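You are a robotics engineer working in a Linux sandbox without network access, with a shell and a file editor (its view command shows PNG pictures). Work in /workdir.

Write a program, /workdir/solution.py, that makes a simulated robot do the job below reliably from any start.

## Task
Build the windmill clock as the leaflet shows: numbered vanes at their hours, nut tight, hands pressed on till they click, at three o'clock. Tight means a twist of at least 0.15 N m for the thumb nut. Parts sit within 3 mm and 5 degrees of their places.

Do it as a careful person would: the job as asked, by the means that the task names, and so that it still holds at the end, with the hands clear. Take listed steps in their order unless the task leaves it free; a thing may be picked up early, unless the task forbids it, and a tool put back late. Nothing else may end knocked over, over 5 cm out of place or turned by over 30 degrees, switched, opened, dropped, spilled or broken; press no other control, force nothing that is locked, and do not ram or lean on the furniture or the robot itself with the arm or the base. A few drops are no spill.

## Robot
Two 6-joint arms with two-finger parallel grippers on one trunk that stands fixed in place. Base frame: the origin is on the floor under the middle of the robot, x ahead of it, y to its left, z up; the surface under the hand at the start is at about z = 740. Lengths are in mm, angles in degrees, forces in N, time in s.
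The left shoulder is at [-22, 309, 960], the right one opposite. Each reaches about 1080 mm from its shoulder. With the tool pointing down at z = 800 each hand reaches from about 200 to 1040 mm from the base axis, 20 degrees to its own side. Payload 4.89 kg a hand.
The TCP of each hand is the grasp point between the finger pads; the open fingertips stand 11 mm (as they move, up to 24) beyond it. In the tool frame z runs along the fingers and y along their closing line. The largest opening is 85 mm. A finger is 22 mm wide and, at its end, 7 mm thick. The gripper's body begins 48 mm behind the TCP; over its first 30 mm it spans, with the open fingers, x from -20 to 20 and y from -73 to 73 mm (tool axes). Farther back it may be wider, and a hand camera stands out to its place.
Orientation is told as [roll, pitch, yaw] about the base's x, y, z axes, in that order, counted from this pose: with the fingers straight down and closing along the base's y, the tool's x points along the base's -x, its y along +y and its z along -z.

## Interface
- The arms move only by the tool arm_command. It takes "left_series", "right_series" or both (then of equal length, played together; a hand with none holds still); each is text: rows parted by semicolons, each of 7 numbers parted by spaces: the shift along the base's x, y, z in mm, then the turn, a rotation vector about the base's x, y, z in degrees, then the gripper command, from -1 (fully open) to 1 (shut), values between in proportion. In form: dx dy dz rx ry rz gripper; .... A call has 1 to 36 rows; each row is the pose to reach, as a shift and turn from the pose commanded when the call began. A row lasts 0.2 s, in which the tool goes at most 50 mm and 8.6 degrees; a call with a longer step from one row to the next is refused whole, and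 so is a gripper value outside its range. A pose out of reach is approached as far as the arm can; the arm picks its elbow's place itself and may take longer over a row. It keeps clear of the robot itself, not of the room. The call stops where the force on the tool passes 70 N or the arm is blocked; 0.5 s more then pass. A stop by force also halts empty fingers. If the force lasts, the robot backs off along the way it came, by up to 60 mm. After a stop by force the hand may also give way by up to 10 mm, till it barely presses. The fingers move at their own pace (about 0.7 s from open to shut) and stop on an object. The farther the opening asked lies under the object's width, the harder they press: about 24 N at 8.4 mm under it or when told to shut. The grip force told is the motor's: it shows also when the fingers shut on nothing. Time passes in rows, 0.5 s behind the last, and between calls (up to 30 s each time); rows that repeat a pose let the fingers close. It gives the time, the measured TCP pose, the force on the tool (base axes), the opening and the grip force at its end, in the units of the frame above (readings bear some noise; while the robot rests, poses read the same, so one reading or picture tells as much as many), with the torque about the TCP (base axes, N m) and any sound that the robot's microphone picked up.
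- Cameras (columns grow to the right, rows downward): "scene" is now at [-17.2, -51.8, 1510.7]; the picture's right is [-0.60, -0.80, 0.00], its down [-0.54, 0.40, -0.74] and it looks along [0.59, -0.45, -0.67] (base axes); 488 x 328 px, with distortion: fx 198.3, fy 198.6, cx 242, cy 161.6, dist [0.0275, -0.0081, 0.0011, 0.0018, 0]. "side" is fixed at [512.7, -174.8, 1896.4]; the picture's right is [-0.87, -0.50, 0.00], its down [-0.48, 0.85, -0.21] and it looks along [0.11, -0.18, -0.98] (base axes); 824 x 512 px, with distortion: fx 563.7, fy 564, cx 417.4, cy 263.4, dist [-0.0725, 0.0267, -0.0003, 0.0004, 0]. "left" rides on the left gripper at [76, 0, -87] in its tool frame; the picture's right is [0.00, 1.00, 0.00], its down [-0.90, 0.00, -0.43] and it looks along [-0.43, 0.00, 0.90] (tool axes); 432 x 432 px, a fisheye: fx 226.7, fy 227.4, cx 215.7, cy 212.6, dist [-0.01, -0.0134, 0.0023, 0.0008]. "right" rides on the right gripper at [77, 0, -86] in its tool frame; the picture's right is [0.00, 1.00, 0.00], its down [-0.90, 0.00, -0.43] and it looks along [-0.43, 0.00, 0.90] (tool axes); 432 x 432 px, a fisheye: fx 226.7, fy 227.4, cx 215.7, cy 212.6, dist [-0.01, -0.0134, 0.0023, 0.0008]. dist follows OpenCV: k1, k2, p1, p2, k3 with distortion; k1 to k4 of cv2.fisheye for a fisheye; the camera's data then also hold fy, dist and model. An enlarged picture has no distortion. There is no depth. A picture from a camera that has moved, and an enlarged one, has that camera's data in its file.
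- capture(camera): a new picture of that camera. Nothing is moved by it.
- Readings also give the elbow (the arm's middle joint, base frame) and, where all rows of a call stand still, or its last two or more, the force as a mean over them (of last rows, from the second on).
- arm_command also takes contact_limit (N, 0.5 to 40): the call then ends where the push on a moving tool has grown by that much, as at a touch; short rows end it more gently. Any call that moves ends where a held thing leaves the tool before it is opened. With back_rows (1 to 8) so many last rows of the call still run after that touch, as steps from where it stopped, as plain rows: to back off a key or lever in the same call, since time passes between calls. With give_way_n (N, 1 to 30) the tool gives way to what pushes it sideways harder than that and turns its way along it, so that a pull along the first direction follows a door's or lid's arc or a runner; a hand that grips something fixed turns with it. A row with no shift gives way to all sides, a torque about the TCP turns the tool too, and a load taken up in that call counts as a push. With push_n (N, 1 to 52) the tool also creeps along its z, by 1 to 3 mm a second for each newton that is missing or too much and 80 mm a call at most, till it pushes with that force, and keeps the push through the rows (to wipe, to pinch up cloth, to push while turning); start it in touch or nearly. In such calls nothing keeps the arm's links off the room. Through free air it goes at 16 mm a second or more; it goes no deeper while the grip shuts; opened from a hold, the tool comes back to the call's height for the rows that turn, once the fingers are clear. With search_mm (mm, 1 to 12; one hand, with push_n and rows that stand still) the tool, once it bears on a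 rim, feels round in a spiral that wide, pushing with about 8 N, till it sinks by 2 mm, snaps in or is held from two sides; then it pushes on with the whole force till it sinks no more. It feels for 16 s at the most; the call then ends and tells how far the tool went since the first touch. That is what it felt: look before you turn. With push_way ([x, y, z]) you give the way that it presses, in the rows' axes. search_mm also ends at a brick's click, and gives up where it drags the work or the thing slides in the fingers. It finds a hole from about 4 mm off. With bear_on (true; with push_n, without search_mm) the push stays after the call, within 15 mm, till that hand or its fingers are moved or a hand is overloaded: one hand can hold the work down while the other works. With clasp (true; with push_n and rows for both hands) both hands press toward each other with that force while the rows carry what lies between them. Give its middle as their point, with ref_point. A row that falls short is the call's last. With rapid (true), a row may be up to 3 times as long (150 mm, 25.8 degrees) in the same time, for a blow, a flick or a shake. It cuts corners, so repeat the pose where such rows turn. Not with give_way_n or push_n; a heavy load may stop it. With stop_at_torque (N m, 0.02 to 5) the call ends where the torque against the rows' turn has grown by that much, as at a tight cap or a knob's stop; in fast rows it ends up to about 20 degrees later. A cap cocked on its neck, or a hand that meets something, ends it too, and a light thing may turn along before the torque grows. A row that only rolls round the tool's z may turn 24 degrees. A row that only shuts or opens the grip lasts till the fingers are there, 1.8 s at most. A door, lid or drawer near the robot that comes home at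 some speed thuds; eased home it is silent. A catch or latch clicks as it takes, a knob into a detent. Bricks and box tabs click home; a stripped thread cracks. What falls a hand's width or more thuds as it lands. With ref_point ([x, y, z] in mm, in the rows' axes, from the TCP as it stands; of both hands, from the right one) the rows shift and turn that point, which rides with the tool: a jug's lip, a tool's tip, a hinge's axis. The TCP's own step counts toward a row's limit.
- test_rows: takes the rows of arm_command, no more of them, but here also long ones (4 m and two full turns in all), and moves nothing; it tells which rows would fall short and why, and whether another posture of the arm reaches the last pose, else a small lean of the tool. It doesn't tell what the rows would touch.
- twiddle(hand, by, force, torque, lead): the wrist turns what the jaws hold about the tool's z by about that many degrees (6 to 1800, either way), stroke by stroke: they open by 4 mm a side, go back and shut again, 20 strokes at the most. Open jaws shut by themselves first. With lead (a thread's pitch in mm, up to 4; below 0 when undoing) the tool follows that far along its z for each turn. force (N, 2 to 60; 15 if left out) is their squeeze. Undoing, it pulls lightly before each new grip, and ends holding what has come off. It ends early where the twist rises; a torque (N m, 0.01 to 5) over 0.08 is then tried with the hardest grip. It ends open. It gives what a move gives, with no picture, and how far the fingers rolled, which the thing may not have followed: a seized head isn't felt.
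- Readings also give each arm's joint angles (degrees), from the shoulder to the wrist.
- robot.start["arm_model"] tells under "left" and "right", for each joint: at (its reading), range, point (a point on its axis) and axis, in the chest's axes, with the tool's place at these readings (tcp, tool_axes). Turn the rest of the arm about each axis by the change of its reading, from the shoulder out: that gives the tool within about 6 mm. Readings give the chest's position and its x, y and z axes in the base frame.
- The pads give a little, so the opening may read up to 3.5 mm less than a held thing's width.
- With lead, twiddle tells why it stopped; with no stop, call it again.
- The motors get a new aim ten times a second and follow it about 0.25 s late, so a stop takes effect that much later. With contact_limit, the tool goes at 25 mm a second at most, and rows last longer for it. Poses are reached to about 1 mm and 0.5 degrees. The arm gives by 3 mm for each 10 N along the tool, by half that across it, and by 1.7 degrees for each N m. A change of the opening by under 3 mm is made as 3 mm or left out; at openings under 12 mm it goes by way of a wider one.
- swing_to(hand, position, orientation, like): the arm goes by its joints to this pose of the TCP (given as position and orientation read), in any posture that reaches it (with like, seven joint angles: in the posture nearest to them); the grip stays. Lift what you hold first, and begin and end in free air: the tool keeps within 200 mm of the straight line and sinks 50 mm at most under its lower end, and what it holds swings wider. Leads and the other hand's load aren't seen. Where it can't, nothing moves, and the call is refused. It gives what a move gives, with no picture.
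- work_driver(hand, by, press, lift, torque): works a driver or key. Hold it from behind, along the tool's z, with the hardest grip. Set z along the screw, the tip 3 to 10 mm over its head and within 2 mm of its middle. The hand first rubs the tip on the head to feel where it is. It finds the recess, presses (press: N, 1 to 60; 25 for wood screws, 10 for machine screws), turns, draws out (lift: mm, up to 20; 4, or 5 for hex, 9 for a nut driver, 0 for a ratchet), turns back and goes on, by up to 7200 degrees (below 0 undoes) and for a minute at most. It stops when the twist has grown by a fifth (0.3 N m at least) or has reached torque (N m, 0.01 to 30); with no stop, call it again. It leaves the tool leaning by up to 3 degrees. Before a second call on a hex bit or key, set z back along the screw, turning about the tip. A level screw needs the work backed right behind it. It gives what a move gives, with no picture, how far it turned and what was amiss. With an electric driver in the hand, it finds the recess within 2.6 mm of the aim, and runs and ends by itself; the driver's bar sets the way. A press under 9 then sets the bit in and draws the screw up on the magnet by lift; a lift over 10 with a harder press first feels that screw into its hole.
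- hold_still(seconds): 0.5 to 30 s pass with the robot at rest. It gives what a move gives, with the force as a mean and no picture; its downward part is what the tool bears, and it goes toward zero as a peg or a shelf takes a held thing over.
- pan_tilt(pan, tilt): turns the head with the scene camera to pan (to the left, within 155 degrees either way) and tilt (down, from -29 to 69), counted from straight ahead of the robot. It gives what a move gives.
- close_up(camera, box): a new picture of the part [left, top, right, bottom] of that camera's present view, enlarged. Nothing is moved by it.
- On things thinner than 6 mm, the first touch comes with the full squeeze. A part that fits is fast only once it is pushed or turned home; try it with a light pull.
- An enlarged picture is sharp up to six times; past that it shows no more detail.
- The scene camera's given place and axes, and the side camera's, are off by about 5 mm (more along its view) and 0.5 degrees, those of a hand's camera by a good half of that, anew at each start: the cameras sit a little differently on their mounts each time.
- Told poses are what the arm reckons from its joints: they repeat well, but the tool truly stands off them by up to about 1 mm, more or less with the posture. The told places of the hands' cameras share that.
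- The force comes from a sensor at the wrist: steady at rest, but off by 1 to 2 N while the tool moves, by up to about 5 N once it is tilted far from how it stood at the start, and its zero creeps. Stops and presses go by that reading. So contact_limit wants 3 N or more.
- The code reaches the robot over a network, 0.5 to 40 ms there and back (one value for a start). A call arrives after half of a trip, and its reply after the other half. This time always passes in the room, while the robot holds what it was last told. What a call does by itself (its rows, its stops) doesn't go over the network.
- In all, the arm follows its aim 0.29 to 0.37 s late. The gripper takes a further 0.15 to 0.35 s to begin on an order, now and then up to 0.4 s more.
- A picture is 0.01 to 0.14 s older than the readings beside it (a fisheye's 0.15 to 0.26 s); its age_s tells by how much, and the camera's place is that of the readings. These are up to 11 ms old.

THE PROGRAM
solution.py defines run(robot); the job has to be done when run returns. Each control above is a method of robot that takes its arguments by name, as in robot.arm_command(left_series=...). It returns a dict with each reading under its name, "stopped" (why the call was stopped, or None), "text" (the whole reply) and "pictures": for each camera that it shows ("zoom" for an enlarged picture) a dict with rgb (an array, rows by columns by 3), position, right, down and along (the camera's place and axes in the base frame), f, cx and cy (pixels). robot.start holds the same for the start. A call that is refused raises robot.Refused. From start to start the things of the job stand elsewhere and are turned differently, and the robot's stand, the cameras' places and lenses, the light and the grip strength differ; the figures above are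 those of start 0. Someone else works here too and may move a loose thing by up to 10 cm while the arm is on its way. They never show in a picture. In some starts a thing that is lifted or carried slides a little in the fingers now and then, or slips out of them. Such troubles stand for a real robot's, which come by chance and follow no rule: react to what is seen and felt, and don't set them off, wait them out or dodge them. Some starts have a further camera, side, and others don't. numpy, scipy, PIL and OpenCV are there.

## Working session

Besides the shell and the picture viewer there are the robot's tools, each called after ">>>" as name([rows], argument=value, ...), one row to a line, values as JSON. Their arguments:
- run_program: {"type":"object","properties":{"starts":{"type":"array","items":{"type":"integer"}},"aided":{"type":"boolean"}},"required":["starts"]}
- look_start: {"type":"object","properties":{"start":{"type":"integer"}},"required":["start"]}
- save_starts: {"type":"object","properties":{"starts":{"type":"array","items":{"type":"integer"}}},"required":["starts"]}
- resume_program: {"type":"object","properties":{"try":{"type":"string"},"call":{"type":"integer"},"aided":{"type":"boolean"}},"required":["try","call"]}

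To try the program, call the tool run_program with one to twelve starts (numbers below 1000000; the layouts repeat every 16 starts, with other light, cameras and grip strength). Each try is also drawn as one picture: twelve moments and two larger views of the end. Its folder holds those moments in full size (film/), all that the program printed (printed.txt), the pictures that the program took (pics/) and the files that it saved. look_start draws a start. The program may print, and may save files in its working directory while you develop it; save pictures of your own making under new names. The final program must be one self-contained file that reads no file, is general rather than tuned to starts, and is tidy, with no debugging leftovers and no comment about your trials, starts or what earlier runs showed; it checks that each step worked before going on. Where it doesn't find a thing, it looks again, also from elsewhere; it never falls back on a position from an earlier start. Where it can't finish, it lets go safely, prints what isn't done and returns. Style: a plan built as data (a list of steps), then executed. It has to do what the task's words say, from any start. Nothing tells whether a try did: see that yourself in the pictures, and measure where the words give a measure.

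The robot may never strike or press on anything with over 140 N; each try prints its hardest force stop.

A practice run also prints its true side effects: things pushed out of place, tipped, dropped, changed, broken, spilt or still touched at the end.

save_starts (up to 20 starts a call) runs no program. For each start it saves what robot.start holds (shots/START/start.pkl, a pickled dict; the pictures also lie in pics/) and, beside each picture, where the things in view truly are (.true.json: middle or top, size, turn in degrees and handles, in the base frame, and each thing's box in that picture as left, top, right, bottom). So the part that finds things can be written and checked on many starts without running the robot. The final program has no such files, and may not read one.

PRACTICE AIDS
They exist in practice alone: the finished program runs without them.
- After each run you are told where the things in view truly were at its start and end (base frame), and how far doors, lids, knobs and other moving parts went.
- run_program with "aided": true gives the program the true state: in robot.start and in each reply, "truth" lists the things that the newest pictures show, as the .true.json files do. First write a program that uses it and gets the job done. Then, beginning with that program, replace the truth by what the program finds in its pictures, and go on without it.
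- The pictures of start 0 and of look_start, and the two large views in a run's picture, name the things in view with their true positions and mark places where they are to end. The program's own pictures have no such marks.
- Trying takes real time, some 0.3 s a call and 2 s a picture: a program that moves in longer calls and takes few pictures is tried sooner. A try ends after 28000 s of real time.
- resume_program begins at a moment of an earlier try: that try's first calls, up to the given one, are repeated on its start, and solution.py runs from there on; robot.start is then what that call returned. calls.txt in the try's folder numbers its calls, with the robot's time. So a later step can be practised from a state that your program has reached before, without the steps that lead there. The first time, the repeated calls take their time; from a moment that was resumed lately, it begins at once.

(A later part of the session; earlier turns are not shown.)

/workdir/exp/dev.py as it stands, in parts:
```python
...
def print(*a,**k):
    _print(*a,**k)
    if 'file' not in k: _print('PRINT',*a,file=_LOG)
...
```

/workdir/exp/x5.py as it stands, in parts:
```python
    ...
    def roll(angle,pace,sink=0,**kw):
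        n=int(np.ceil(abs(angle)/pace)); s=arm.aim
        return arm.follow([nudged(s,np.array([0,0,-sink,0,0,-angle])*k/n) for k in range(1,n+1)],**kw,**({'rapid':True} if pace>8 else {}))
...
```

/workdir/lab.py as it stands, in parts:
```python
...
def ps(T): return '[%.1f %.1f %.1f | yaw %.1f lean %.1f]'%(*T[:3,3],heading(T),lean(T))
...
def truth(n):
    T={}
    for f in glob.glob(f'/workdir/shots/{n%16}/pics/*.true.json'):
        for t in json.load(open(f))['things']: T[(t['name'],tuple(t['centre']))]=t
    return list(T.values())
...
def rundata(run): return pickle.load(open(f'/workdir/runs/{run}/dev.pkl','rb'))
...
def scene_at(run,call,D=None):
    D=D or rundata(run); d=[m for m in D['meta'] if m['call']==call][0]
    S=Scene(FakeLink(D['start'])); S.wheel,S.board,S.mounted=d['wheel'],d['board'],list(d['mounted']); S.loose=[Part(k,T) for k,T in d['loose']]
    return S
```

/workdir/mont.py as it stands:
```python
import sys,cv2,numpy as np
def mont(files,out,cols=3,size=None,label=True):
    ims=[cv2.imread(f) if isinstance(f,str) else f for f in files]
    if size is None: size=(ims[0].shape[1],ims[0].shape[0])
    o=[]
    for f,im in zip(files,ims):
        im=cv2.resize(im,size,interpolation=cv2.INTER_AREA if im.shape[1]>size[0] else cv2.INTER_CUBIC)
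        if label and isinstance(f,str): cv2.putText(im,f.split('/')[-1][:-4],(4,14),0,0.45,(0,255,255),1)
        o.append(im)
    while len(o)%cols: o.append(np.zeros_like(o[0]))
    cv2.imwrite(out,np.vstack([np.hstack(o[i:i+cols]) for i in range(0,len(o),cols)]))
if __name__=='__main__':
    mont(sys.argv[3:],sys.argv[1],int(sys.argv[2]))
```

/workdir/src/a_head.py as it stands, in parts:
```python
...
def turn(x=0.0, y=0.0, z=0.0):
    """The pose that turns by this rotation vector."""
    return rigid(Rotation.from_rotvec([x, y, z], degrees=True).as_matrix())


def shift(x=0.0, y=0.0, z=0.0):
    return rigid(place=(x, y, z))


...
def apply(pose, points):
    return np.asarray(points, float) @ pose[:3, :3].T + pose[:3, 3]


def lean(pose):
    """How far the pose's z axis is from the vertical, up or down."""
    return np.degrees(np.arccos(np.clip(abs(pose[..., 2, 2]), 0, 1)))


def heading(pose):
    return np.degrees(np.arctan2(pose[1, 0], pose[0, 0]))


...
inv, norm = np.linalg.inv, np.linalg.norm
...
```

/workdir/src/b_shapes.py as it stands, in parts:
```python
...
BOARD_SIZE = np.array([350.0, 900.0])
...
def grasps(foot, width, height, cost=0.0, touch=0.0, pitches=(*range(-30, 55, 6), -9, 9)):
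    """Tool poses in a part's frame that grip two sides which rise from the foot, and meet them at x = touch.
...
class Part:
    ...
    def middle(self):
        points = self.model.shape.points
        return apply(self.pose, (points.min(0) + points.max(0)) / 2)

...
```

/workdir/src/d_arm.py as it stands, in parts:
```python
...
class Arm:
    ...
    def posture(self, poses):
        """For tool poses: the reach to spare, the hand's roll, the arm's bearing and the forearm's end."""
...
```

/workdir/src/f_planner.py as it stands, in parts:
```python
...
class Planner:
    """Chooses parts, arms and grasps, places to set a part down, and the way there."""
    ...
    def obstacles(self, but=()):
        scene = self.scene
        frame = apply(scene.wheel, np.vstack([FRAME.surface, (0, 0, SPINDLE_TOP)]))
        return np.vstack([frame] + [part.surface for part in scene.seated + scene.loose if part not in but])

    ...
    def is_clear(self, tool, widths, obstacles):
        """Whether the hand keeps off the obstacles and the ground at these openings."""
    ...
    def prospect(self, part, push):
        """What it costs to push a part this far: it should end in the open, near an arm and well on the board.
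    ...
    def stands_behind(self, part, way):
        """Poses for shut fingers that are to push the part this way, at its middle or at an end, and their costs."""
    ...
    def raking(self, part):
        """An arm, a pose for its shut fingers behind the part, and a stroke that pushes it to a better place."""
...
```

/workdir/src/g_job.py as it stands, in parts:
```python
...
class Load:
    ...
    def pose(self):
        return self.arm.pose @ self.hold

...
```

```bash
cd /workdir; cat src/e_*.py
```

```text
# ---------------------------------------------------------------- where things are

def box(centre, *half):
    """The corners of a box around a point, or around a pose's origin."""
    corners = np.array(list(itertools.product(*((-h, h) for h in half))), float)
    return apply(centre, corners) if np.ndim(centre) == 2 else corners + centre


def around(points, margin):
    return (points[::5, None] + box(np.zeros(3), margin, margin, 0)).reshape(-1, 3)


class Scene:
    """What is known of the board, the wheel and the loose parts, and how it is found out."""

    HAND_CORNERS = np.array([(x, y, z, 1) for x, y in rectangle(25, 73) for z in (-48, -240)]
                            + [(105, y, -90, 1) for y in (-25, 25)]).T
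    BEYOND = 150.0             # no part of an arm goes farther beyond the board's right end, toward the wall
    FOREARM = 53.0             # half of its thickness
    TRAVEL_HEIGHT = 125.0      # of the TCP over the board: the fingers clear the spindle
    FOUND = 0.55               # the least score of a part that counts as seen
    WHEEL_FOUND = 0.4
    STATIONS = [(0, -330, 0), (0, 330, 0), (0, 0, 0),      # x, y and yaw on the board, to survey from
                (40, -440, 90), (40, 440, 90), (0, -150, 90), (0, 150, 90)]

    def __init__(self, link):
        self.link, self.arms = link, [Arm(link, "right"), Arm(link, "left")]
        self.board = self.wheel = self.working = None
        self.mounted = [("plain", 12)]     # kinds and hours; the vane for twelve comes mounted
        self.loose = []
        self.leads = []                    # places at which a part went missing
        self.ghosts = []                   # parts that were not there on a closer look

    @property
    def clock(self):
        return FRAME + joined(MODELS[kind].shape.at(seat(kind, hour)) for kind, hour in self.mounted)

    @property
    def seated(self):
        return [Part(kind, self.wheel @ seat(kind, hour)) for kind, hour in self.mounted]

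    def mount(self, kind, hour):
        """Notes that a part which was loose now belongs to the clock."""
        self.mounted.append((kind, hour))
        self.loose = [part for part in self.loose if not (part.kind == kind and part.is_at(self.seated[-1]))]

    def heights(self, points, margin=0.0):
        """How high the points are over the board, widened by the margin, or over the table."""
        local = apply(inv(self.board), points)
        return local[..., 2] + BOARD_THICKNESS * (abs(local[..., :2]) > BOARD_SIZE / 2 + margin).any(-1)

    def strain(self, arm, tools):
        """What tool poses cost: more where the hand nears the leaflet or the wall, infinite out of bounds."""
        corners = (inv(self.board) @ tools @ self.HAND_CORNERS)[..., :2, :]
        behind = corners[..., 0, :].max(-1) - BOARD_SIZE[0] / 2
        beside = -corners[..., 1, :].min(-1) - BOARD_SIZE[1] / 2
        forearm = self.FOREARM - apply(inv(self.board), arm.posture(tools).forearm)[..., 1] - BOARD_SIZE[1] / 2
        allowed = arm.reaches(tools) & (np.maximum(beside, forearm) < self.BEYOND)
        return np.where(allowed, 1.5 * (behind - 15).clip(0) + 0.3 * (beside - 70).clip(0), np.inf)

    def travel(self, arm, pose):
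        """Moves the empty hand to the pose, once the other arm is out of the way."""
        if self.working is not arm:
            self.park(self.arms[arm is self.arms[0]])
            self.working = arm
        arm.travel(pose, self.board[2, 3] + self.TRAVEL_HEIGHT)

    def park(self, arm):
        pose = level(*arm.base[:2] * (1, 0.85) + (380, 0), TABLE + 290) @ DOWN
        if abs(difference(pose, arm.aim)).max() > 5:
            arm.travel(pose, TABLE + 200)

    def viewpoint(self, arm, target, distance, yaws, least_tilt=0):
        """The best pose from which the arm's camera looks down on the target, and its cost."""
        outward = np.cross((0, 0, -1), unit((target - arm.base) * (1, 1, 0)))
        options = list(itertools.product(range(least_tilt, 41, 10), enumerate(yaws)))
        back = shift(*-arm.lens[:3, 3] - distance * unit(np.array([-0.14, 0, 1])))
        poses = np.array([shift(*target) @ turn(*outward * tilt) @ turn(z=yaw) @ DOWN @ back
                          for tilt, (_, yaw) in options])
        costs = [tilt + 2 * rank for tilt, (rank, _) in options] + self.strain(arm, poses)
        return costs.min(), poses[costs.argmin()]

    def view(self, target, distance, yaws=None, arm=None, least_tilt=0):
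        """Brings a hand's camera over the target. Returns that arm."""
        choices = []
        for each in [arm] if arm else self.arms:
            near = heading(each.aim @ DOWN) + np.array([0, 40, -40, 80, -80, 130, -130, 180])
            cost, pose = self.viewpoint(each, target, distance, near if yaws is None else yaws, least_tilt)
            cost += 0.05 * norm(target - each.base) + 15 * (each is not self.working)
            choices.append((cost, pose, each))
        cost, pose, arm = min(choices, key=lambda choice: choice[0])
        if cost == np.inf:
            raise Trouble(f"no camera gets a view of {target.round()}")
        if not arm.calibrated:
            self.calibrate(arm)
        self.travel(arm, pose)
        return arm

    # ------------------------------------------------------------ the wheel

    def spot_wheel(self):
        """Finds the wheel roughly, from wherever the cameras are; else from other places."""
        head, plane = Camera(self.link.robot, "scene"), level(700, -100, TABLE + BOARD_THICKNESS)
        for pan in (None, 0, -45, 45):
            if pan is not None:
                self.link.call("pan_tilt", pan=pan, tilt=45)
                for arm, side in zip(self.arms, (-1, 1)):
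                    arm.travel(level(450, side * (350 - abs(pan) * 3), TABLE + 330) @ DOWN, TABLE + 300)
            whole = head.picture()
            cameras = [lambda points: head.picture(whole.told, points)] + [a.picture for a in self.arms]
            for picture, closer in zip([whole, None, None], cameras):
                for rough in sightings(self.clock, 20, [picture or closer(None)], plane, (450, 800), 4, count=3):
                    match = self.search_wheel([closer(box(rough.pose, 170, 170, 20))], rough.pose, 40)
                    if match.score > self.WHEEL_FOUND:
                        self.wheel = self.board = match.pose
                        return
        raise Trouble("the clock frame is nowhere to be seen")

    def search_wheel(self, pictures, near, reach):
        clock = self.clock
        guesses = sightings(clock, 20, pictures, near, (130 + reach, 130 + reach), 2, count=3)
        score, pose = best_of(fit(clock, shift(z=z) @ guess.pose, pictures, LEVEL, 6)
                              for guess in guesses for z in (-10, 0, 10))
        hours = round(wrapped(heading(near) - heading(pose)) / 30)
        unturned = fit(clock, pose @ turn(z=30 * hours), pictures, LEVEL, 3)
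        if unturned.score > score - 0.06:      # a full wheel looks much the same at every hour
            score, pose = unturned
        return Match(score, level(*pose[:2, 3], near[2, 3], heading(pose)))

    def find_wheel(self, arm=None):
        """Looks for the wheel around the place where it was."""
        for distance, tilt in ((300, 0), (400, 10)):
            viewer = self.view(self.wheel[:3, 3], distance, arm=arm, least_tilt=tilt)
            match = self.search_wheel([viewer.picture(box(self.wheel, 200, 240, 20))], self.wheel, 130)
            if match.score > self.WHEEL_FOUND:
                self.wheel = match.pose
                return
        raise Trouble("the clock frame is not where it was")

    def calibrate(self, arm):
        """Finds how the camera sits on the hand, from several views of the wheel.

        The arm's heights count from the wheel from then on, so that both arms agree on them.
        """
        arm.calibrated = True
        try:
            self.find_wheel(arm)
            pictures = []
            for distance, yaw, tilt in ((260, 0, 0), (190, 100, 0), (210, 0, 30), (190, -100, 0)):
                yaw += arm.posture(arm.aim).bearing
                self.view(apply(self.wheel, (0, 0, 20)), distance, [yaw, yaw + 25, yaw - 25], arm, tilt)
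                pictures += [arm.picture(box(self.wheel @ shift(z=20), h, h, 10)) for h in (125, 55)]
            wheel = self.adjust(arm.camera, pictures)
        except Trouble:
            arm.calibrated, arm.camera.mount = False, np.eye(4)
            raise
        datum = arm.camera.datum = shift(z=self.wheel[2, 3] - wheel[2, 3])
        self.wheel, arm.aim = datum @ wheel, datum @ arm.aim

    def adjust(self, camera, pictures):
        """Fits the camera's mount and the wheel's pose together. Returns that pose."""
        clock, fits = self.clock, []
        for depth in (-12, -6, 0, 6, 12):
            camera.mount = shift(z=depth)
            fits.append((fit(clock, self.wheel, pictures[::2], LEVEL, 7, calibrate=True), camera.mount))
        match, camera.mount = max(fits, key=lambda pair: pair[0].score)
        start = level(*match.pose[:2, 3], self.wheel[2, 3], heading(match.pose))
        wheel = fit(clock, start, pictures, LEVEL * (1, 1, 0.2, 1, 1, 1), 3, calibrate=True).pose
        if min(fit(clock, wheel, [picture], FIXED, 0).score for picture in pictures) < 0.3:
            raise Trouble(f"the {camera.name} camera could not be calibrated")
        return wheel

    def track_wheel(self, pictures, others=Shape()):
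        """Takes the wheel's pose anew from pictures in which it is about where it was.

        Others hide a part of it and cast shadows on the rest: then less of it has to show.
        """
        clock = self.clock
        match = fit(clock, self.wheel, pictures, FLAT, 5, others)
        if match.score < self.FOUND:
            moves = [turn(z=yaw) for yaw in (-8, -4, 4, 8)] + [shift(*step) for step in circle(7, 6)]
            guesses = [match.pose] + [self.wheel @ move for move in moves]
            match = best_of([match] + [fit(clock, guess, pictures, FLAT, 5, others) for guess in guesses])
        if match.score < self.WHEEL_FOUND - 0.1 * bool(others.lumps):
            raise Trouble("the wheel is not where it was")
        self.wheel = match.pose

    def is_seated(self, kind, hour, pictures, rise=0.0):
        """Whether the pictures show this part on its seat, or by rise above it."""
        model, place = MODELS[kind], shift(z=rise) @ self.wheel @ seat(kind, hour)
        above = joined(MODELS[other].shape.at(self.wheel @ seat(other, at)) for other, at in self.mounted
                       if MODELS[other].seat[2, 3] > model.seat[2, 3])
        guesses = [place @ turn(z=yaw) for yaw in ((0,) if model.symmetry == 360 else (-10, 0, 10))]
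        flat, free = (best_of(fit(model.shape, guess, pictures, slack, 3, above) for guess in guesses)
                      for slack in (FLAT, FREE))
        seen = free if free.score > flat.score + 0.15 else flat
        off, lifted = difference(seen.pose, place), apply(seen.pose - place, model.shape.points)[:, 2].max()
        return (seen.score > 0.45 and norm(off[:2]) < 2.5 and off[2] < 3 and lifted < 5
                and (model.symmetry < 360 or abs(off[5]) < 4))

    def amiss(self):
        """The mounted parts that none of several views shows on their seats."""
        doubtful = self.mounted[1:]
        for yaw in (0, 120, -120):
            if doubtful:
                yaws = heading(self.wheel) + yaw + np.array([0, 30, -30, 60, -60])
                arm = self.view(apply(self.wheel, (0, 0, 30)), 250, yaws, least_tilt=20 * (yaw == 0))
                self.track_wheel([arm.picture(box(self.wheel @ shift(z=25), 150, 150, 0))])
                doubtful = [place for place in doubtful if not self.confirms(arm, *place)]
        return doubtful

    def confirms(self, arm, kind, hour):
        part = Part(kind, self.wheel @ seat(kind, hour))
        pictures = [arm.picture(around(part.points, 10))]
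        return (self.is_seated(kind, hour, pictures)
                and (kind not in NUMERALS or numeral(pictures, part.pose) in (kind, None)))

    # ------------------------------------------------------------ loose parts

    def from_spindle(self, points):
        """How near to the spindle the points come, seen from above."""
        return norm(points[..., :2] - self.wheel[:2, 3], axis=-1).min(-1)

    def on_wheel(self, part):
        return self.from_spindle(part.points) < DIAL_RADIUS + 7

    def on_spindle(self, part):
        return self.from_spindle(part.pose[None, :3, 3]) < 6

    def locate(self, guess, pictures, crowded=False):
        """Fits a part near the guess: lying flat, else leaning on the board's edge, else on other things."""
        shape, eye, pivot = guess.model.shape, pictures[0].place[:3, 3], guess.middle
        pictures = [picture for picture in pictures if picture.shows(guess.points).mean() > 0.1] or pictures
        flat = shift(*pivot) @ turn(z=heading(guess.pose)) @ shift(*-apply(inv(guess.pose), pivot))
        crowded = crowded or self.on_wheel(guess) or any(map(guess.touches, self.loose))

        def raised(pose, height):
            return shift(*(pivot - eye) * height / (pivot - eye)[2]) @ pose

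        def resting(pose, height=0, margin=0):
            for _ in range(2):
                pose = raised(pose, height - self.heights(apply(pose, shape.points), margin).min())
            return pose

        def tilted(*angles):
            return [shift(*pivot) @ turn(*angle * way) @ shift(*-pivot) @ flat
                    for angle in angles for way in circle(1, 8)]

        def likely(match, stage):
            points = apply(match.pose, shape.points)
            sunk, afloat = -self.heights(points, -2.5).min(), self.heights(points, 2.5).min() * (not crowded)
            doubt = 0.04 * stage + 0.03 * max(sunk - 2, afloat - 2, 0) + 0.004 * max(lean(match.pose) - 20, 0)
            return Match(match.score - doubt, match.pose)

        top = self.board[2, 3] - flat[2, 3]
        board = BOARD.at(shift(z=-1.5) @ self.board)
        beside_rim = RIM_RADIUS - 8 < self.from_spindle(guess.points) < DIAL_RADIUS + 20
        roof = self.clock.at(self.wheel) if beside_rim else Shape()
        stages = [(FLAT, board + roof, [raised(flat, top), raised(flat, top - BOARD_THICKNESS)]),
                  (FREE, board, [guess.pose] + [resting(pose) for pose in tilted(8, 20, 35)])]
        if crowded:
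            stages.append((FREE, board, [resting(pose, h) for pose in [flat] + tilted(15) for h in (10, 20, 32, 50)]))
        best = Match(0.0, guess.pose)
        for stage, (slack, others, starts) in enumerate(stages):
            if best.score < 0.8:
                best = best_of([best] + [likely(fit(shape, start, pictures, slack, 4, others), stage)
                                         for start in starts])
        kind = numeral(pictures, best.pose) if guess.model is VANE_MODEL else guess.kind
        afloat = self.heights(apply(best.pose, shape.points), -2.5).min() > 0 and not crowded
        pose = resting(best.pose, margin=-2.5) if afloat else best.pose
        return Part(kind or guess.kind, pose, best.score - 0.12 * (kind is None))

    def sighted(self, kind, pictures, plane, half, count):
        model = MODELS[kind]
        turns = range(0, model.symmetry, 5)
        return [Part(kind, pose, score) for score, pose in
                sightings(model.shape, model.face, pictures, plane, half, 1.3, turns, count, model.dark)]

    def recognise(self, pictures, plane, half, kinds):
        """The loose parts of these kinds that the pictures show around the plane's origin."""
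        vanes = any(MODELS[kind] is VANE_MODEL for kind in kinds)
        guesses = self.sighted("plain", pictures, plane, half, 20) if vanes else []
        for kind in kinds:
            if MODELS[kind] is not VANE_MODEL:
                guesses += self.sighted(kind, pictures, plane, half, 5)
        mounted, found = self.seated, []
        for guess in sorted(guesses, key=lambda part: -part.score):
            sure = [part for part in mounted + found if part.score > 0.75]
            if guess.score > 0.45 and not any(guess.is_at(part) for part in sure):
                found.append(self.locate(guess, pictures))
                found[-1].score -= 0.1 * sum(found[-1].is_at(ghost) for ghost in self.ghosts)
        found = sorted(found, key=lambda part: -part.score)
        return [part for k, part in enumerate(found) if part.score > self.FOUND
                and not any(part.is_at(other) for other in mounted + found[:k])]

    def track_board(self, pictures):
        """Takes the board's pose anew, unless the pictures leave it open where along its length they lie."""
        matches = [fit(BOARD, self.board @ shift(y=y), pictures, FLAT, 15) for y in (0, -20, 20, -40, 40)]
        best = best_of(matches)
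        rival = best_of(match for match in matches if norm((match.pose - best.pose)[:3, 3]) > 4)
        if best.score > max(rival.score + 0.06, 0.6):
            self.board = best.pose

    def survey(self, x, y, yaw):
        """Notes the loose parts around this place on the board."""
        wanted = Counter(kind for kind, _ in {step[1:] for step in PLAN if step.kind} - set(self.mounted))
        plane, half = self.board @ level(x, y, 0, yaw), (220, 270)
        arm = self.view(plane[:3, 3], 500, heading(plane) + np.array([0, 180, 30, -30]))
        tiles = [arm.picture(box(plane @ shift(*corner), 115, 140, 0)) for corner in rectangle(105, 130)]
        self.track_board(tiles)
        found = self.recognise(tiles, plane, half, list(wanted))
        missed = [part for part in self.loose if not any(map(part.is_at, found))]
        aside = [part for part in missed
                 if self.on_spindle(part) or (abs(apply(inv(plane), part.middle)[:2]) + 50 > half).any()]
        buried = [Part(part.kind, part.pose, self.FOUND) for part in missed
                  if part not in aside and any(map(part.touches, found))]
        found = sorted(found + aside + buried, key=lambda part: -part.score)
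        self.loose = [part for k, part in enumerate(found)
                      if [other.kind for other in found[:k]].count(part.kind) < wanted[part.kind]]

    def examine(self, part, arm):
        """Looks at a loose part from the hand over it. Returns it as it is now, or None if it is gone."""
        pictures = [arm.picture(around(part.points, 18))]
        seen = self.locate(part, pictures)
        if seen.score < 0.8:      # it may lie on a thing that it hides
            higher = self.locate(seen, pictures, crowded=True)
            seen = higher if higher.score > seen.score + 0.04 else seen
        if seen.score < 0.7:
            plane = level(*part.middle[:2], part.pose[2, 3])
            others = [self.locate(guess, pictures) for guess in self.sighted(part.kind, pictures, plane, (80, 80), 3)]
            seen = max([seen] + [other for other in others if norm(other.middle - part.middle) < 30],
                       key=lambda each: each.score)
        if seen.score < self.FOUND:
            self.ghosts.append(part)
            self.lose(part)
            return None
        self.loose = [other for other in self.loose if other is not part and not other.is_at(seen)] + [seen]
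        return seen

    def inspect(self, part):
        """Examines a loose part from straight above; what no camera gets a view of is no part of the clock."""
        try:
            return self.examine(part, self.view(part.middle, 280))
        except Trouble:
            self.ghosts.append(part)
            self.lose(part)
            raise

    def lose(self, part):
        self.loose.remove(part)
        self.leads.append(part.middle)

    def follow_leads(self):
        while self.leads:
            self.survey(*apply(inv(self.board), self.leads.pop())[:2].clip(-350, 350) * (0.3, 1), 0)

    def find(self, kind):
        """Follows the leads, then searches the whole board, until a loose part of this kind is known."""
        self.follow_leads()
        for station in self.STATIONS:
            if any(part.kind == kind for part in self.loose):
                return
            self.survey(*station)
        if not any(part.kind == kind for part in self.loose):
            self.ghosts.clear()
            raise Trouble(f"no {kind} is to be seen")
```

```bash
cd /workdir; cat > tmp/x.py <<'EOF'
from lab import *
for run in ('052_start240','052_start256','052_start288','052_start304','052_start272','052_start320'):
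    D=rundata(run)
    ms=[m for m in D['meta'] if any(k=='plain' and T[0,3]>1000 for k,T in m.get('loose',[]))]
    m=ms[-1]
    S=scene_at(run,m['call'],D)
    print(run,m['call'],ps(S.wheel),ps(S.board),[a.base.round(1) for a in S.arms])
    part=[p for p in S.loose if p.kind=='plain' and p.pose[0,3]>1000][0]
    print('  ',ps(part.pose),part.middle.round(1), apply(inv(S.board),part.middle[None]).round(1), BOARD_SIZE/2)
    P=Planner(S)
    try:
        a,t,s=P.raking(part); print('   rake',a.side,ps(t),s.round(1),a.posture(t).spare,a.posture(shift(z=35)@t).spare)
    except Trouble as e: print('   ',e)
EOF
python3 < tmp/x.py
```

```text
052_start240 346 [650.2 -457.8 749.0 | yaw -45.2 lean 0.0] [651.0 -456.3 749.0 | yaw -45.1 lean 0.0] [array([  59.8, -420. ,  960. ]), array([ 59.8, 420. , 960. ])]
   [1026.4 -175.9 745.5 | yaw -43.9 lean 16.9] [1027.2 -174.9  749.7] [[ 66.5 465.    1. ]] [175. 450.]
   rake right [1076.8 -234.8 766.9 | yaw 29.9 lean 36.0] [-88.3  88.5   0. ] 9.438233579629241 10.86205679895329
052_start256 358 [652.0 -458.9 749.0 | yaw -45.1 lean 0.0] [651.5 -457.3 749.0 | yaw -45.1 lean 0.0] [array([  59.9, -420. ,  960. ]), array([ 59.9, 420. , 960. ])]
   [1027.3 -177.4 745.6 | yaw -43.9 lean 16.7] [1028.1 -176.4  749.8] [[ 66.7 465.1   1. ]] [175. 450.]
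   rake right [1077.7 -236.4 767.0 | yaw 29.9 lean 36.0] [-88.2  88.6   0. ] 9.11249537402091 10.548804413810785
052_start288 383 [652.3 -460.7 748.9 | yaw -45.1 lean 0.0] [653.5 -459.8 749.0 | yaw -45.0 lean 0.0] [array([  60. , -420.1,  960. ]), array([ 60. , 419.9, 960. ])]
   [1028.4 -178.6 745.3 | yaw -43.9 lean 16.9] [1029.2 -177.6  749.6] [[ 66.5 465.2   0.8]] [175. 450.]
    the plain lies out of reach
052_start304 252 [651.5 -459.5 749.0 | yaw -45.1 lean 0.0] [650.9 -458.8 749.0 | yaw -45.1 lean 0.0] [array([  60. , -420. ,  959.8]), array([ 60. , 420. , 959.8])]
   [1017.3 -153.2 743.8 | yaw -53.3 lean 11.9] [1018.  -152.6  748.1] [[ 41.9 476.3  -0.9]] [175. 450.]
   rake right [1067.1 -214.7 766.5 | yaw 44.9 lean 42.0] [-88.2  88.6   0. ] 13.071786573341114 15.171534485632606
052_start272 209 [649.9 -459.7 749.0 | yaw -45.0 lean 0.0] [650.3 -460.3 749.0 | yaw -45.1 lean 0.0] [array([  59.9, -419.9,  960.1]), array([ 59.9, 420.1, 960.1])]
   [1025.8 -180.4 746.2 | yaw -43.3 lean 16.3] [1026.6 -179.5  750.4] [[ 66.5 464.9   1.4]] [175. 450.]
   rake right [1077.2 -238.8 767.2 | yaw 29.9 lean 36.0] [-88.2  88.6   0. ] 9.811636839706807 11.213133787578158
052_start320 202 [650.5 -459.2 749.0 | yaw -45.2 lean 0.0] [649.2 -458.8 749.0 | yaw -44.9 lean 0.0] [array([  59.9, -420.1,  960.1]), array([ 59.9, 419.9, 960.1])]
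   [1024.9 -177.3 744.5 | yaw -44.3 lean 17.6] [1025.7 -176.2  748.7] [[ 6.710e+01  4.659e+02 -4.000e-01]] [175. 450.]
   rake right [1076.6 -234.3 766.6 | yaw -14.9 lean 42.0] [-88.5  88.3   0. ] 10.025032949555339 12.656141261057428
```

View /workdir/runs/052_start240/film.png

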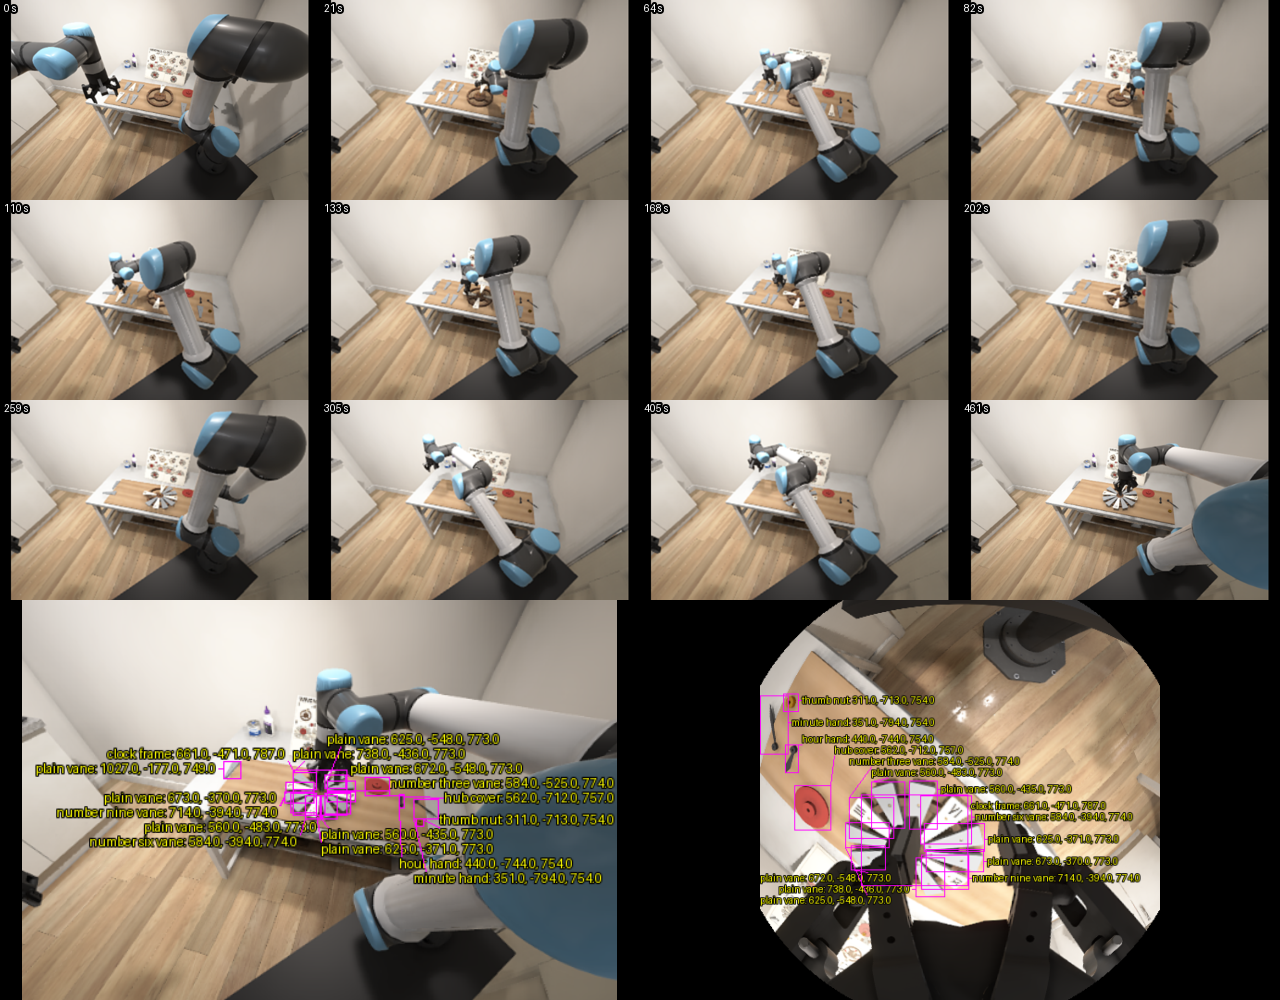

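```bash
cd /workdir; cat src/b_*.py | sed -n 1,400p
```

```text
# ---------------------------------------------------------------- shapes

class Shape:
    """A thing as points along its edges, round shafts (foot, head, radius) and convex lumps."""

    def __init__(self, points=(), tangents=(), shafts=(), lumps=()):
        self.points, self.tangents = np.reshape(points, (-1, 3)), np.reshape(tangents, (-1, 3))
        self.shafts, self.lumps = list(shafts), list(lumps)

    def __add__(self, other):
        return Shape(np.vstack([self.points, other.points]),
                     np.vstack([self.tangents, other.tangents]),
                     self.shafts + other.shafts, self.lumps + other.lumps)

    def at(self, pose):
        shafts = [(apply(pose, foot), apply(pose, head), r) for foot, head, r in self.shafts]
        back = inv(pose)
        return Shape(apply(pose, self.points), self.tangents @ pose[:3, :3].T, shafts,
                     [planes @ back for planes in self.lumps])

    def clearance(self, points):
        """About how near the points come to the lumps; below zero if one is inside."""
        return min((points @ planes[:, :3].T + planes[:, 3]).max(1).min(initial=np.inf)
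                   for planes in self.lumps)

    def surface(self):
        """Points on its edges and all over its upper faces."""
        def inside(points):
            return np.any([(points @ planes[:, :3].T + planes[:, 3]).max(1) < 0 for planes in self.lumps], axis=0)

        x, y, z = self.points.T
        grid = np.array(list(itertools.product(np.arange(x.min(), x.max(), 6), np.arange(y.min(), y.max(), 6),
                                               np.unique(z.round(1)))))
        return np.vstack([self.points, grid[inside(grid - (0, 0, 0.2)) & ~inside(grid + (0, 0, 0.2))]])

    def hides(self, points, eye):
        hidden = np.zeros(len(points), bool)
        for planes in self.lumps:
            outside = points @ planes[:, :3].T + planes[:, 3] + 0.15
            rate = (eye - points) @ planes[:, :3].T + 1e-9
            crossing = -outside / rate
            hidden |= (np.where(rate < 0, crossing, 0).max(1).clip(0)
                       < np.where(rate > 0, crossing, 1).min(1).clip(None, 1))
        return hidden

    def edges(self, eye):
        """The points and tangents of the edges and shaft outlines that face the eye."""
        points, tangents = [self.points], [self.tangents]
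        for foot, head, radius in self.shafts:
            axis = unit(head - foot)
            toward = eye - foot - axis * np.dot(eye - foot, axis)
            sine = min(radius / max(norm(toward), 1e-6), 1)
            count = int(norm(head - foot) / 1.5)
            stem = foot + np.outer((np.arange(count) + 0.5) / count, head - foot)
            for side in (-1, 1):
                aside = side * np.sqrt(1 - sine ** 2) * np.cross(axis, unit(toward))
                points.append(stem + radius * (sine * unit(toward) + aside))
                tangents.append(np.tile(axis, (count, 1)))
        points, tangents = np.vstack(points), np.vstack(tangents)
        seen = ~self.hides(points, eye)
        return points[seen], tangents[seen]


def joined(shapes):
    return sum(shapes, Shape())


def circle(radius, corners=96):
    angles = np.arange(corners) * 2 * np.pi / corners
    return radius * np.c_[np.cos(angles), np.sin(angles)]


def mirrored(half):
    """An outline from its half on one side of the x axis."""
    return np.array(half + [(x, -y) for x, y in half[::-1] if y])


def rectangle(x, y):
    return mirrored([(-x, y), (x, y)])


def rim(outline, z, step=2.5):
    loop = np.c_[np.vstack([outline, outline[:1]]), np.full(len(outline) + 1, z)]
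    sides = np.diff(loop, axis=0)
    ends = np.cumsum(norm(sides, axis=1))
    count = max(10, round(ends[-1] / step))
    along = (np.arange(count) + 0.5) * ends[-1] / count
    side = np.searchsorted(ends, along)
    tangents = unit(sides[side])
    return Shape(loop[side + 1] - tangents * (ends[side] - along)[:, None], tangents)


def lump(corners):
    return Shape(lumps=[np.unique(ConvexHull(corners).equations.round(6), axis=0)])


def block(outline, bottom, top):
    return lump([(x, y, z) for x, y in outline for z in (bottom, top)])


def slab(outline, bottom, top, step=2.5):
    return rim(outline, bottom, step) + rim(outline, top, step) + block(outline, bottom, top)


def shaft(radius, bottom, top):
    return (block(circle(radius, 24 if radius > 5 else 8), bottom, top)
            + Shape(shafts=[(np.array([0, 0, bottom]), np.array([0, 0, top]), radius)]))


def disc(radius, bottom, top, step=2.5):
    return shaft(radius, bottom, top) + rim(circle(radius), bottom, step) + rim(circle(radius), top, step)


def hole(radius, z, x=0.0):
    return rim(circle(radius) + (x, 0), z, 1.5)


def fingertip(width):
    """How far the fingertips stand beyond the TCP at this opening."""
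    return np.interp(width, [0, 20, 30, 40, 50, 65, 85], [23.8, 24, 23.3, 22.2, 20.7, 17.5, 11])


@functools.lru_cache(None)
def gripper(width):
    """The fingers, their links and the body in the tool frame, with points on the outer corners."""
    half, tip = width / 2, fingertip(width)
    pad = [(half, tip), (half + 7, tip), (half + 14, tip - 20), (half + 14, tip - 38), (half, tip - 38)]
    links = [(half + 6, tip - 32), (half + 20, tip - 32), (half + 31, -48), (12, -48)]
    shape = block(rectangle(20, 73), -78, -48) + rim(rectangle(20, 73), -48, 10)
    for side in (-1, 1):
        shape += lump([(x, side * y, z) for x in (-11, 11) for y, z in pad])
        shape += lump([(x, side * y, z) for x in (-19, 19) for y, z in links])
        shape += rim(rectangle(11, 3.5) + (0, side * (half + 3.5)), tip, 2)
    return shape


CAMERA_HOUSING = slab(rectangle(40, 25) + (60, 0), -115, -68, 10)
VANE = (slab(mirrored([(-59.9, 6.9), (54.1, 24), (56.2, 23.8), (58.1, 22.8), (59.4, 21.1), (59.8, 19)]), 0, 8.8)
        + hole(2.85, 8.8, -49) + hole(2.85, 8.8, 18))
COVER = disc(55.7, 0, 5.1, 4) + disc(19.9, 5.1, 15.2) + hole(4.35, 15.2)
NUT = slab(circle(13.5, 12), 0, 10, 1.4) + hole(4.3, 10)
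HUB = shaft(9, 0, 8.5) + rim(circle(9), 0, 1.5) + rim(circle(9), 9.2, 1.5)
HOUR_HAND = HUB + hole(3.05, 8.5) + slab(mirrored([(0, 2.3), (51.9, 9), (74.2, 0)]), 0, 1.3)
MINUTE_HAND = HUB + hole(2, 8.5) + slab(mirrored([(0, 2.6), (75.6, 6.1), (108.2, 0)]), 0, 1.3)
SPINDLE_TOP = 75.0
RIM_RADIUS, DIAL_RADIUS = 117.8, 153.0        # of the wheel, and of the vanes' ends
THREAD_LENGTH, THREAD_PITCH = 7.7, 1.25       # the nut's way down the spindle, and for each turn
BOARD_SIZE = np.array([350.0, 900.0])
BOARD = slab(rectangle(*BOARD_SIZE / 2), -BOARD_THICKNESS, 0, 6)


def clock_frame():
    """The wheel with its pins and spindle: origin on the board, x toward twelve o'clock."""
    inner, outer = circle(102.6, 24), circle(RIM_RADIUS, 24)
    shape = disc(53.5, 0, 20, 4) + shaft(4, 20, 55) + disc(2.85, 57, 67.5, 1) + shaft(1.75, 67.5, SPINDLE_TOP)
    shape += joined(rim(circle(radius), z, 5) for radius in (101.6, RIM_RADIUS) for z in (1, 20))
    shape += joined(block([inner[k], outer[k], outer[k - 1], inner[k - 1]], 1, 20) for k in range(24))
    shape += joined(slab(mirrored([(50, 6), (104, 6)]), 4, 17.5, 4).at(turn(z=a)) for a in (0, 120, 240))
    pin = shaft(2.4, 20, 24.6) + rim(circle(2.4), 20) + rim(circle(1.15), 28)
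    return shape + joined(pin.at(turn(z=a) @ shift(r)) for a in range(0, 360, 30) for r in (43, 110))


FRAME = clock_frame()
NUMERALS = {  # strokes from bottom to top, as places along the line of writing
    "III": [(-6.5, -6.5), (0, 0), (6.5, 6.5)],
    "VI": [(-3.7, -9), (-3.7, 1.6), (8.3, 8.3)],
    "IX": [(-8.3, -8.3), (-1.6, 9), (9, -1.6)],
}


Grasp = namedtuple("Grasp", "cost tool width opening")
STYLES = ([(0, 1.5, 16, 0), (0, 1.5, 9, 6), (0, 3, 9, 12), (0, 4.5, 9, 24)]     # roll, gap, room, cost
          + [(roll, 4, 12, 25 + abs(roll)) for roll in (-18, -12, -6, 6, 12, 18)])


@functools.lru_cache(None)
def tilted_tool(roll, pitch):
    return turn(x=roll) @ turn(y=pitch) @ DOWN


def grasps(foot, width, height, cost=0.0, touch=0.0, pitches=(*range(-30, 55, 6), -9, 9)):
    """Tool poses in a part's frame that grip two sides which rise from the foot, and meet them at x = touch.

    The tool may pitch about the closing line and roll across it. The higher fingertip stays by a gap
    over the foot, and the fingers come down with some room to spare.
    """
    found = []
    for pitch, (roll, gap, room, extra) in itertools.product(pitches, STYLES):
        sine = np.sin(np.radians(pitch))
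        middle = gap + 11 * abs(sine)
        if middle - touch * sine < height - 3.4:
            tips = foot @ shift(z=middle - width / 2 * np.sin(np.radians(abs(roll)))) @ tilted_tool(roll, pitch)
            found.append(Grasp(cost + extra + 0.3 * abs(pitch), tips @ shift(z=-fingertip(width)),
                               round(width), round(width) + room))
    return found


def vane_grasps(x):
    """A vane tapers: the pads' corners hold it toward its wide end, or, less surely, their edges if steep."""
    cost = 0.25 * abs(x - 15)
    return (grasps(level(x, 0, 0), 35.3 + 0.3 * x, 8.8, cost, 11)
            + grasps(level(x, 0, 0, 180), 35.3 + 0.3 * x, 8.8, cost, -11)
            + grasps(level(x, 0, 0, 180), 32.3 + 0.3 * x, 8.8, cost + 40, 11, (48, 54)))


def hub_grasps(yaw):
    """A hand is held by its hub; a finger may stand over its blade."""
    blade = 1.5 * bool(yaw % 180)
    return [grasp for x in (0, -4, 4, -7, 7)
            for grasp in grasps(turn(z=yaw) @ shift(x, 0, blade), 18, 9.3 - blade, 5 * blade + 2 * abs(x), -x)]


def nut_grasps(yaw):
    return [grasp for x in (0, -5, 5) for grasp in grasps(turn(z=yaw + 15) @ shift(x), 26, 10, 2 * abs(x), -x)]


class Model:
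    """A kind of part.

    face is the height of its plainest outline and symmetry the turn after which it looks the same.
    seat is where it sits on the wheel when it points at twelve, hover the height at which it is lined up
    with the seat, and most_lean how far the tool may lean there. dark are points at which it is black.
    """

    def __init__(self, shape, face, symmetry, seat, hover, most_lean, grasps, dark=()):
        self.shape, self.face, self.symmetry, self.dark = shape, face, symmetry, dark
        self.seat, self.rise, self.most_lean = seat, hover - seat[2, 3], most_lean
        self.grasps = list(itertools.chain(*grasps))
        self.costs, self.tools = np.array([g.cost for g in self.grasps]), np.array([g.tool for g in self.grasps])


def hand_model(shape, height):
    length = shape.points[:, 0].max()
    dark = np.vstack([hole(5.5, 0).points[::3], np.linspace((12, 0, 0), (0.85 * length, 0, 0), 12)])
    return Model(shape, 0.7, 360, shift(z=height), 82, 13, map(hub_grasps, YAWS), dark)


YAWS = range(0, 360, 30)
VANE_MODEL = Model(VANE, 8.8, 360, shift(92, 0, 20), 38, 19, map(vane_grasps, range(-39, 43, 9)))
MODELS = {
    **{name: VANE_MODEL for name in (*NUMERALS, "plain")},
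    "cover": Model(COVER, 5.1, 30, shift(z=29.8), 82, 19, (grasps(level(0, 0, 5.1, yaw), 40, 10) for yaw in YAWS)),
    "nut": Model(NUT, 10, 30, shift(z=45), 82, 13, map(nut_grasps, YAWS)),
    "hour hand": hand_model(HOUR_HAND, 57.4),
    "minute hand": hand_model(MINUTE_HAND, 68),
}


class Part:
    """A part and its pose; score tells how well it was seen."""

    def __init__(self, kind, pose, score=1.0):
        self.kind, self.pose, self.score, self.model = kind, pose, score, MODELS[kind]

    @property
    def points(self):
        return apply(self.pose, self.model.shape.points)

    @property
    def surface(self):
        return apply(self.pose, self.model.shape.surface)

    @property
    def middle(self):
        points = self.model.shape.points
        return apply(self.pose, (points.min(0) + points.max(0)) / 2)

    def touches(self, other):
        """Whether the outlines of two different things meet, seen from above."""
        return not self.is_at(other) and KDTree(other.points[:, :2]).query(self.points[:, :2])[0].min() < 2

    def is_at(self, other):
        """Whether the two can only be the same thing."""
        turned = abs(wrapped(heading(self.pose) - heading(other.pose), self.model.symmetry))
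        if self.model is not other.model:
            return norm((self.pose - other.pose)[:3, 3]) < 6
        return norm((self.middle - other.middle)[:2]) < (30 if turned < 20 else 12)


def seat(kind, hour):
    return turn(z=-30 * hour) @ MODELS[kind].seat
```

```bash
cd /workdir; cat > tmp/x.py <<'EOF'
from lab import *
for t in truth(0):
    print(t['name'],t['centre'],t.get('turned',t.get('turn')),t.get('size'))
EOF
python3 < tmp/x.py; grep -n "plain', '\[10" runs/052_start240/log.txt | head -5 | cut -c1-900
```

```text
plain vane [439.0, -551.0, 753.0] None [50.0, 120.0, 9.0]
plain vane [743.0, -247.0, 753.0] None [50.0, 120.0, 9.0]
number three vane [902.0, -314.0, 754.0] None [50.0, 120.0, 10.0]
plain vane [345.0, -645.0, 753.0] None [50.0, 120.0, 9.0]
plain vane [789.0, -201.0, 753.0] None [50.0, 120.0, 9.0]
number six vane [392.0, -598.0, 754.0] None [50.0, 120.0, 10.0]
plain vane [934.0, -92.0, 753.0] None [50.0, 120.0, 9.0]
plain vane [856.0, -360.0, 753.0] None [50.0, 120.0, 9.0]
number nine vane [836.0, -154.0, 754.0] None [50.0, 120.0, 10.0]
plain vane [949.0, -267.0, 753.0] None [50.0, 120.0, 9.0]
plain vane [1027.0, -177.0, 749.0] None [50.0, 120.0, 9.0]
hub cover [562.0, -712.0, 757.0] None [112.0, 107.0, 16.0]
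thumb nut [311.0, -713.0, 754.0] None [27.0, 27.0, 10.0]
hour hand [440.0, -744.0, 754.0] None [83.0, 18.0, 10.0]
minute hand [351.0, -794.0, 754.0] None [18.0, 117.0, 10.0]
42:  == survey ((0, 330, 0), [('plain', '[346.9 -644.3 749.0 | yaw -45.2 lean 0.0]', np.float64(0.95)), ('plain', '[790.2 -197.7 749.0 | yaw 135.0 lean 0.0]', np.float64(0.94)), ('VI', '[393.7 -597.6 749.0 | yaw 134.9 lean 0.0]', np.float64(0.94)), ('plain', '[949.5 -264.4 749.0 | yaw -45.1 lean 0.0]', np.float64(0.9)), ('minute hand', '[401.9 -791.3 749.0 | yaw -177.4 lean 0.0]', np.float64(0.88)), ('plain', '[743.5 -244.6 749.0 | yaw -45.0 lean 0.0]', np.float64(0.87)), ('nut', '[312.2 -712.9 749.0 | yaw -47.4 lean 0.0]', np.float64(0.85)), ('plain', '[935.0 -90.0 749.0 | yaw -121.0 lean 0.0]', np.float64(0.84)), ('IX', '[837.7 -150.5 749.2 | yaw -45.0 lean 7.2]', np.float64(0.83)), ('plain', '[440.0 -551.4 749.0 | yaw -45.2 lean 0.0]', np.float64(0.82)), ('plain', '[1025.9 -176.5 746.0 | yaw -43.8 lean 17.2]', np.float64(0.81)), ('plain', '[856.3 -357.5 749.0 | yaw -45.1 lean 0.0]', n
284:  == examine ('plain', '[1026.8 -176.2 744.4 | yaw -44.4 lean 17.3]', np.float64(0.74), '(0.9 0.4 -1.6 -0.9 -1.0 -0.7)') cpu 0.7
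325:  == survey ((np.float64(20.01860762490704), np.float64(350.0), 0), [('minute hand', '[401.9 -791.3 749.0 | yaw -177.4 lean 0.0]', np.float64(0.88)), ('nut', '[312.2 -712.9 749.0 | yaw -47.4 lean 0.0]', np.float64(0.85)), ('plain', '[1026.2 -176.0 745.8 | yaw -43.9 lean 16.8]', np.float64(0.8)), ('hour hand', '[418.6 -720.7 749.0 | yaw -45.0 lean 0.0]', np.float64(0.78)), ('cover', '[563.7 -711.7 749.0 | yaw -40.0 lean 0.0]', np.float64(0.78))]) cpu 9.0
329:  == examine ('plain', '[1026.7 -176.0 745.0 | yaw -44.3 lean 17.3]', np.float64(0.82), '(0.5 -0.1 -0.8 -0.9 -0.5 -0.4)') cpu 0.2
370:  == survey ((np.float64(20.021351762978053), np.float64(350.0), 0), [('minute hand', '[401.9 -791.3 749.0 | yaw -177.4 lean 0.0]', np.float64(0.88)), ('nut', '[312.2 -712.9 749.0 | yaw -47.4 lean 0.0]', np.float64(0.85)), ('plain', '[1026.2 -176.0 745.7 | yaw -43.9 lean 17.0]', np.float64(0.78)), ('hour hand', '[418.6 -720.7 749.0 | yaw -45.0 lean 0.0]', np.float64(0.78)), ('cover', '[563.7 -711.7 749.0 | yaw -40.0 lean 0.0]', np.float64(0.78))]) cpu 9.0
```

```bash
cd /workdir; cat > tmp/x.py <<'EOF'
from lab import *
run='052_start288'
D=rundata(run)
m=[m for m in D['meta'] if any(k=='plain' and T[0,3]>1000 for k,T in m.get('loose',[]))][-1]
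S=scene_at(run,m['call'],D)
part=[p for p in S.loose if p.kind=='plain' and p.pose[0,3]>1000][0]
P=Planner(S); a=S.arms[0]
print(a.length,a.hand_length,a.knuckle,a.offset)
M=part.model; picks=part.pose@M.tools
sp=np.minimum(a.posture(picks).spare,a.posture(shift(z=35)@picks).spare); roll=a.posture(picks).roll
obs=P.obstacles(but=[part])
n=0
for g in np.argsort(-sp)[:400]:
    gr=M.grasps[g]
    ok=P.is_clear(picks[g],(gr.width,gr.opening),obs)
    if ok or n<0:
        print(g,round(sp[g],1),round(roll[g]),ps(picks[g]),round(gr.cost),gr.width,ok); n+=1
        if n>8:break
print('best unclear',np.sort(-sp)[:5])
opts=[]
for way in heading(S.board)+np.arange(0,360,15):
    along=turn(z=way)[:3,0]
    pr={l:P.prospect(part,(l-8)*along) for l in (125,70,35)}
    st=list(P.stands_behind(part,way))
    tools=np.array([t for t,c in st])
    sp=np.minimum(a.posture(tools).spare,a.posture(shift(z=35)@tools).spare); roll=a.posture(tools).roll
    sp[abs(roll)>166]=-999
    best=[k for k in np.argsort(-sp)[:60] if P.is_clear(tools[k],[0],P.obstacles())][:3]
    print(round(way),{l:round(float(v)) if v<1e9 else None for l,v in pr.items()},[(round(sp[k]),round(st[k][1]),round(float(lean(tools[k])))) for k in best])
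EOF
python3 < tmp/x.py
```

```text
816.9827723800036 241.79999999999998 100.20189544807295 133.92311
206 -7.4 133 [990.1 -133.4 769.1 | yaw -28.9 lean 56.1] 101 21 True
196 -9.9 130 [991.3 -134.3 770.4 | yaw -31.8 lean 50.2] 99 21 True
416 -10.6 134 [996.7 -139.8 769.1 | yaw -28.9 lean 56.1] 98 23 True
406 -13.1 131 [997.9 -140.7 770.3 | yaw -31.8 lean 50.2] 97 23 True
626 -14.0 135 [1003.2 -146.2 769.0 | yaw -28.9 lean 56.1] 96 26 True
616 -16.4 131 [1004.4 -147.1 770.3 | yaw -31.8 lean 50.2] 94 26 True
836 -17.4 136 [1009.8 -152.5 769.0 | yaw -28.9 lean 56.1] 94 29 True
201 -18.8 134 [990.9 -132.7 767.4 | yaw -21.5 lean 57.1] 76 21 True
202 -19.0 134 [991.1 -132.3 768.8 | yaw -21.5 lean 57.1] 82 21 True
best unclear [-17.19569463 -14.38713782 -10.93914255  -7.41241376  -4.24216645]
-45 {125: None, 70: None, 35: None} [(70, 47, 30), (70, 47, 30), (70, 17, 30)]
-30 {125: None, 70: None, 35: None} [(83, 17, 30), (83, 17, 30), (80, 58, 30)]
-15 {125: None, 70: None, 35: None} [(81, 58, 30), (81, 58, 30), (80, 37, 30)]
0 {125: None, 70: None, 35: None} [(84, 67, 30), (84, 67, 30), (80, 44, 30)]
15 {125: None, 70: None, 35: None} [(84, 74, 30), (84, 74, 30), (79, 78, 30)]
30 {125: None, 70: None, 35: None} [(81, 78, 30), (81, 78, 30), (79, 75, 30)]
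45 {125: None, 70: None, 35: None} [(80, 78, 30), (80, 78, 30), (78, 75, 30)]
60 {125: None, 70: None, 35: None} [(80, 74, 30), (80, 74, 30), (76, 67, 30)]
75 {125: None, 70: None, 35: None} [(80, 67, 30), (80, 67, 30), (76, 58, 30)]
90 {125: None, 70: None, 35: None} [(75, 47, 30), (72, 57, 30), (72, 58, 30)]
105 {125: None, 70: None, 35: None} [(63, 62, 36), (63, 62, 36), (60, 47, 30)]
120 {125: None, 70: None, 35: None} [(44, 49, 36), (41, 62, 36), (38, 30, 36)]
135 {125: 209, 70: 234, 35: 251} [(9, 30, 48), (9, 0, 48), (9, 30, 48)]
150 {125: None, 70: None, 35: None} [(3, 54, 48), (1, 37, 42), (-2, 71, 48)]
165 {125: None, 70: None, 35: None} [(18, 80, 42), (6, 71, 48), (6, 66, 42)]
180 {125: None, 70: None, 35: None} [(23, 90, 42), (22, 80, 42), (21, 82, 36)]
195 {125: None, 70: None, 35: None} [(31, 87, 36), (31, 90, 42), (23, 96, 42)]
210 {125: None, 70: None, 35: None} [(38, 84, 36), (30, 96, 42), (27, 87, 36)]
225 {125: None, 70: None, 35: None} [(46, 87, 36), (35, 84, 36), (32, 74, 30)]
240 {125: None, 70: None, 35: None} [(47, 82, 36), (42, 87, 36), (39, 67, 30)]
255 {125: None, 70: None, 35: None} [(49, 82, 36), (47, 73, 36), (45, 57, 30)]
270 {125: None, 70: None, 35: None} [(54, 73, 36), (53, 47, 30), (52, 58, 30)]
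285 {125: None, 70: None, 35: None} [(62, 30, 30), (61, 47, 30), (61, 47, 30)]
300 {125: None, 70: None, 35: None} [(69, 30, 30), (69, 30, 30), (67, 47, 30)]
```

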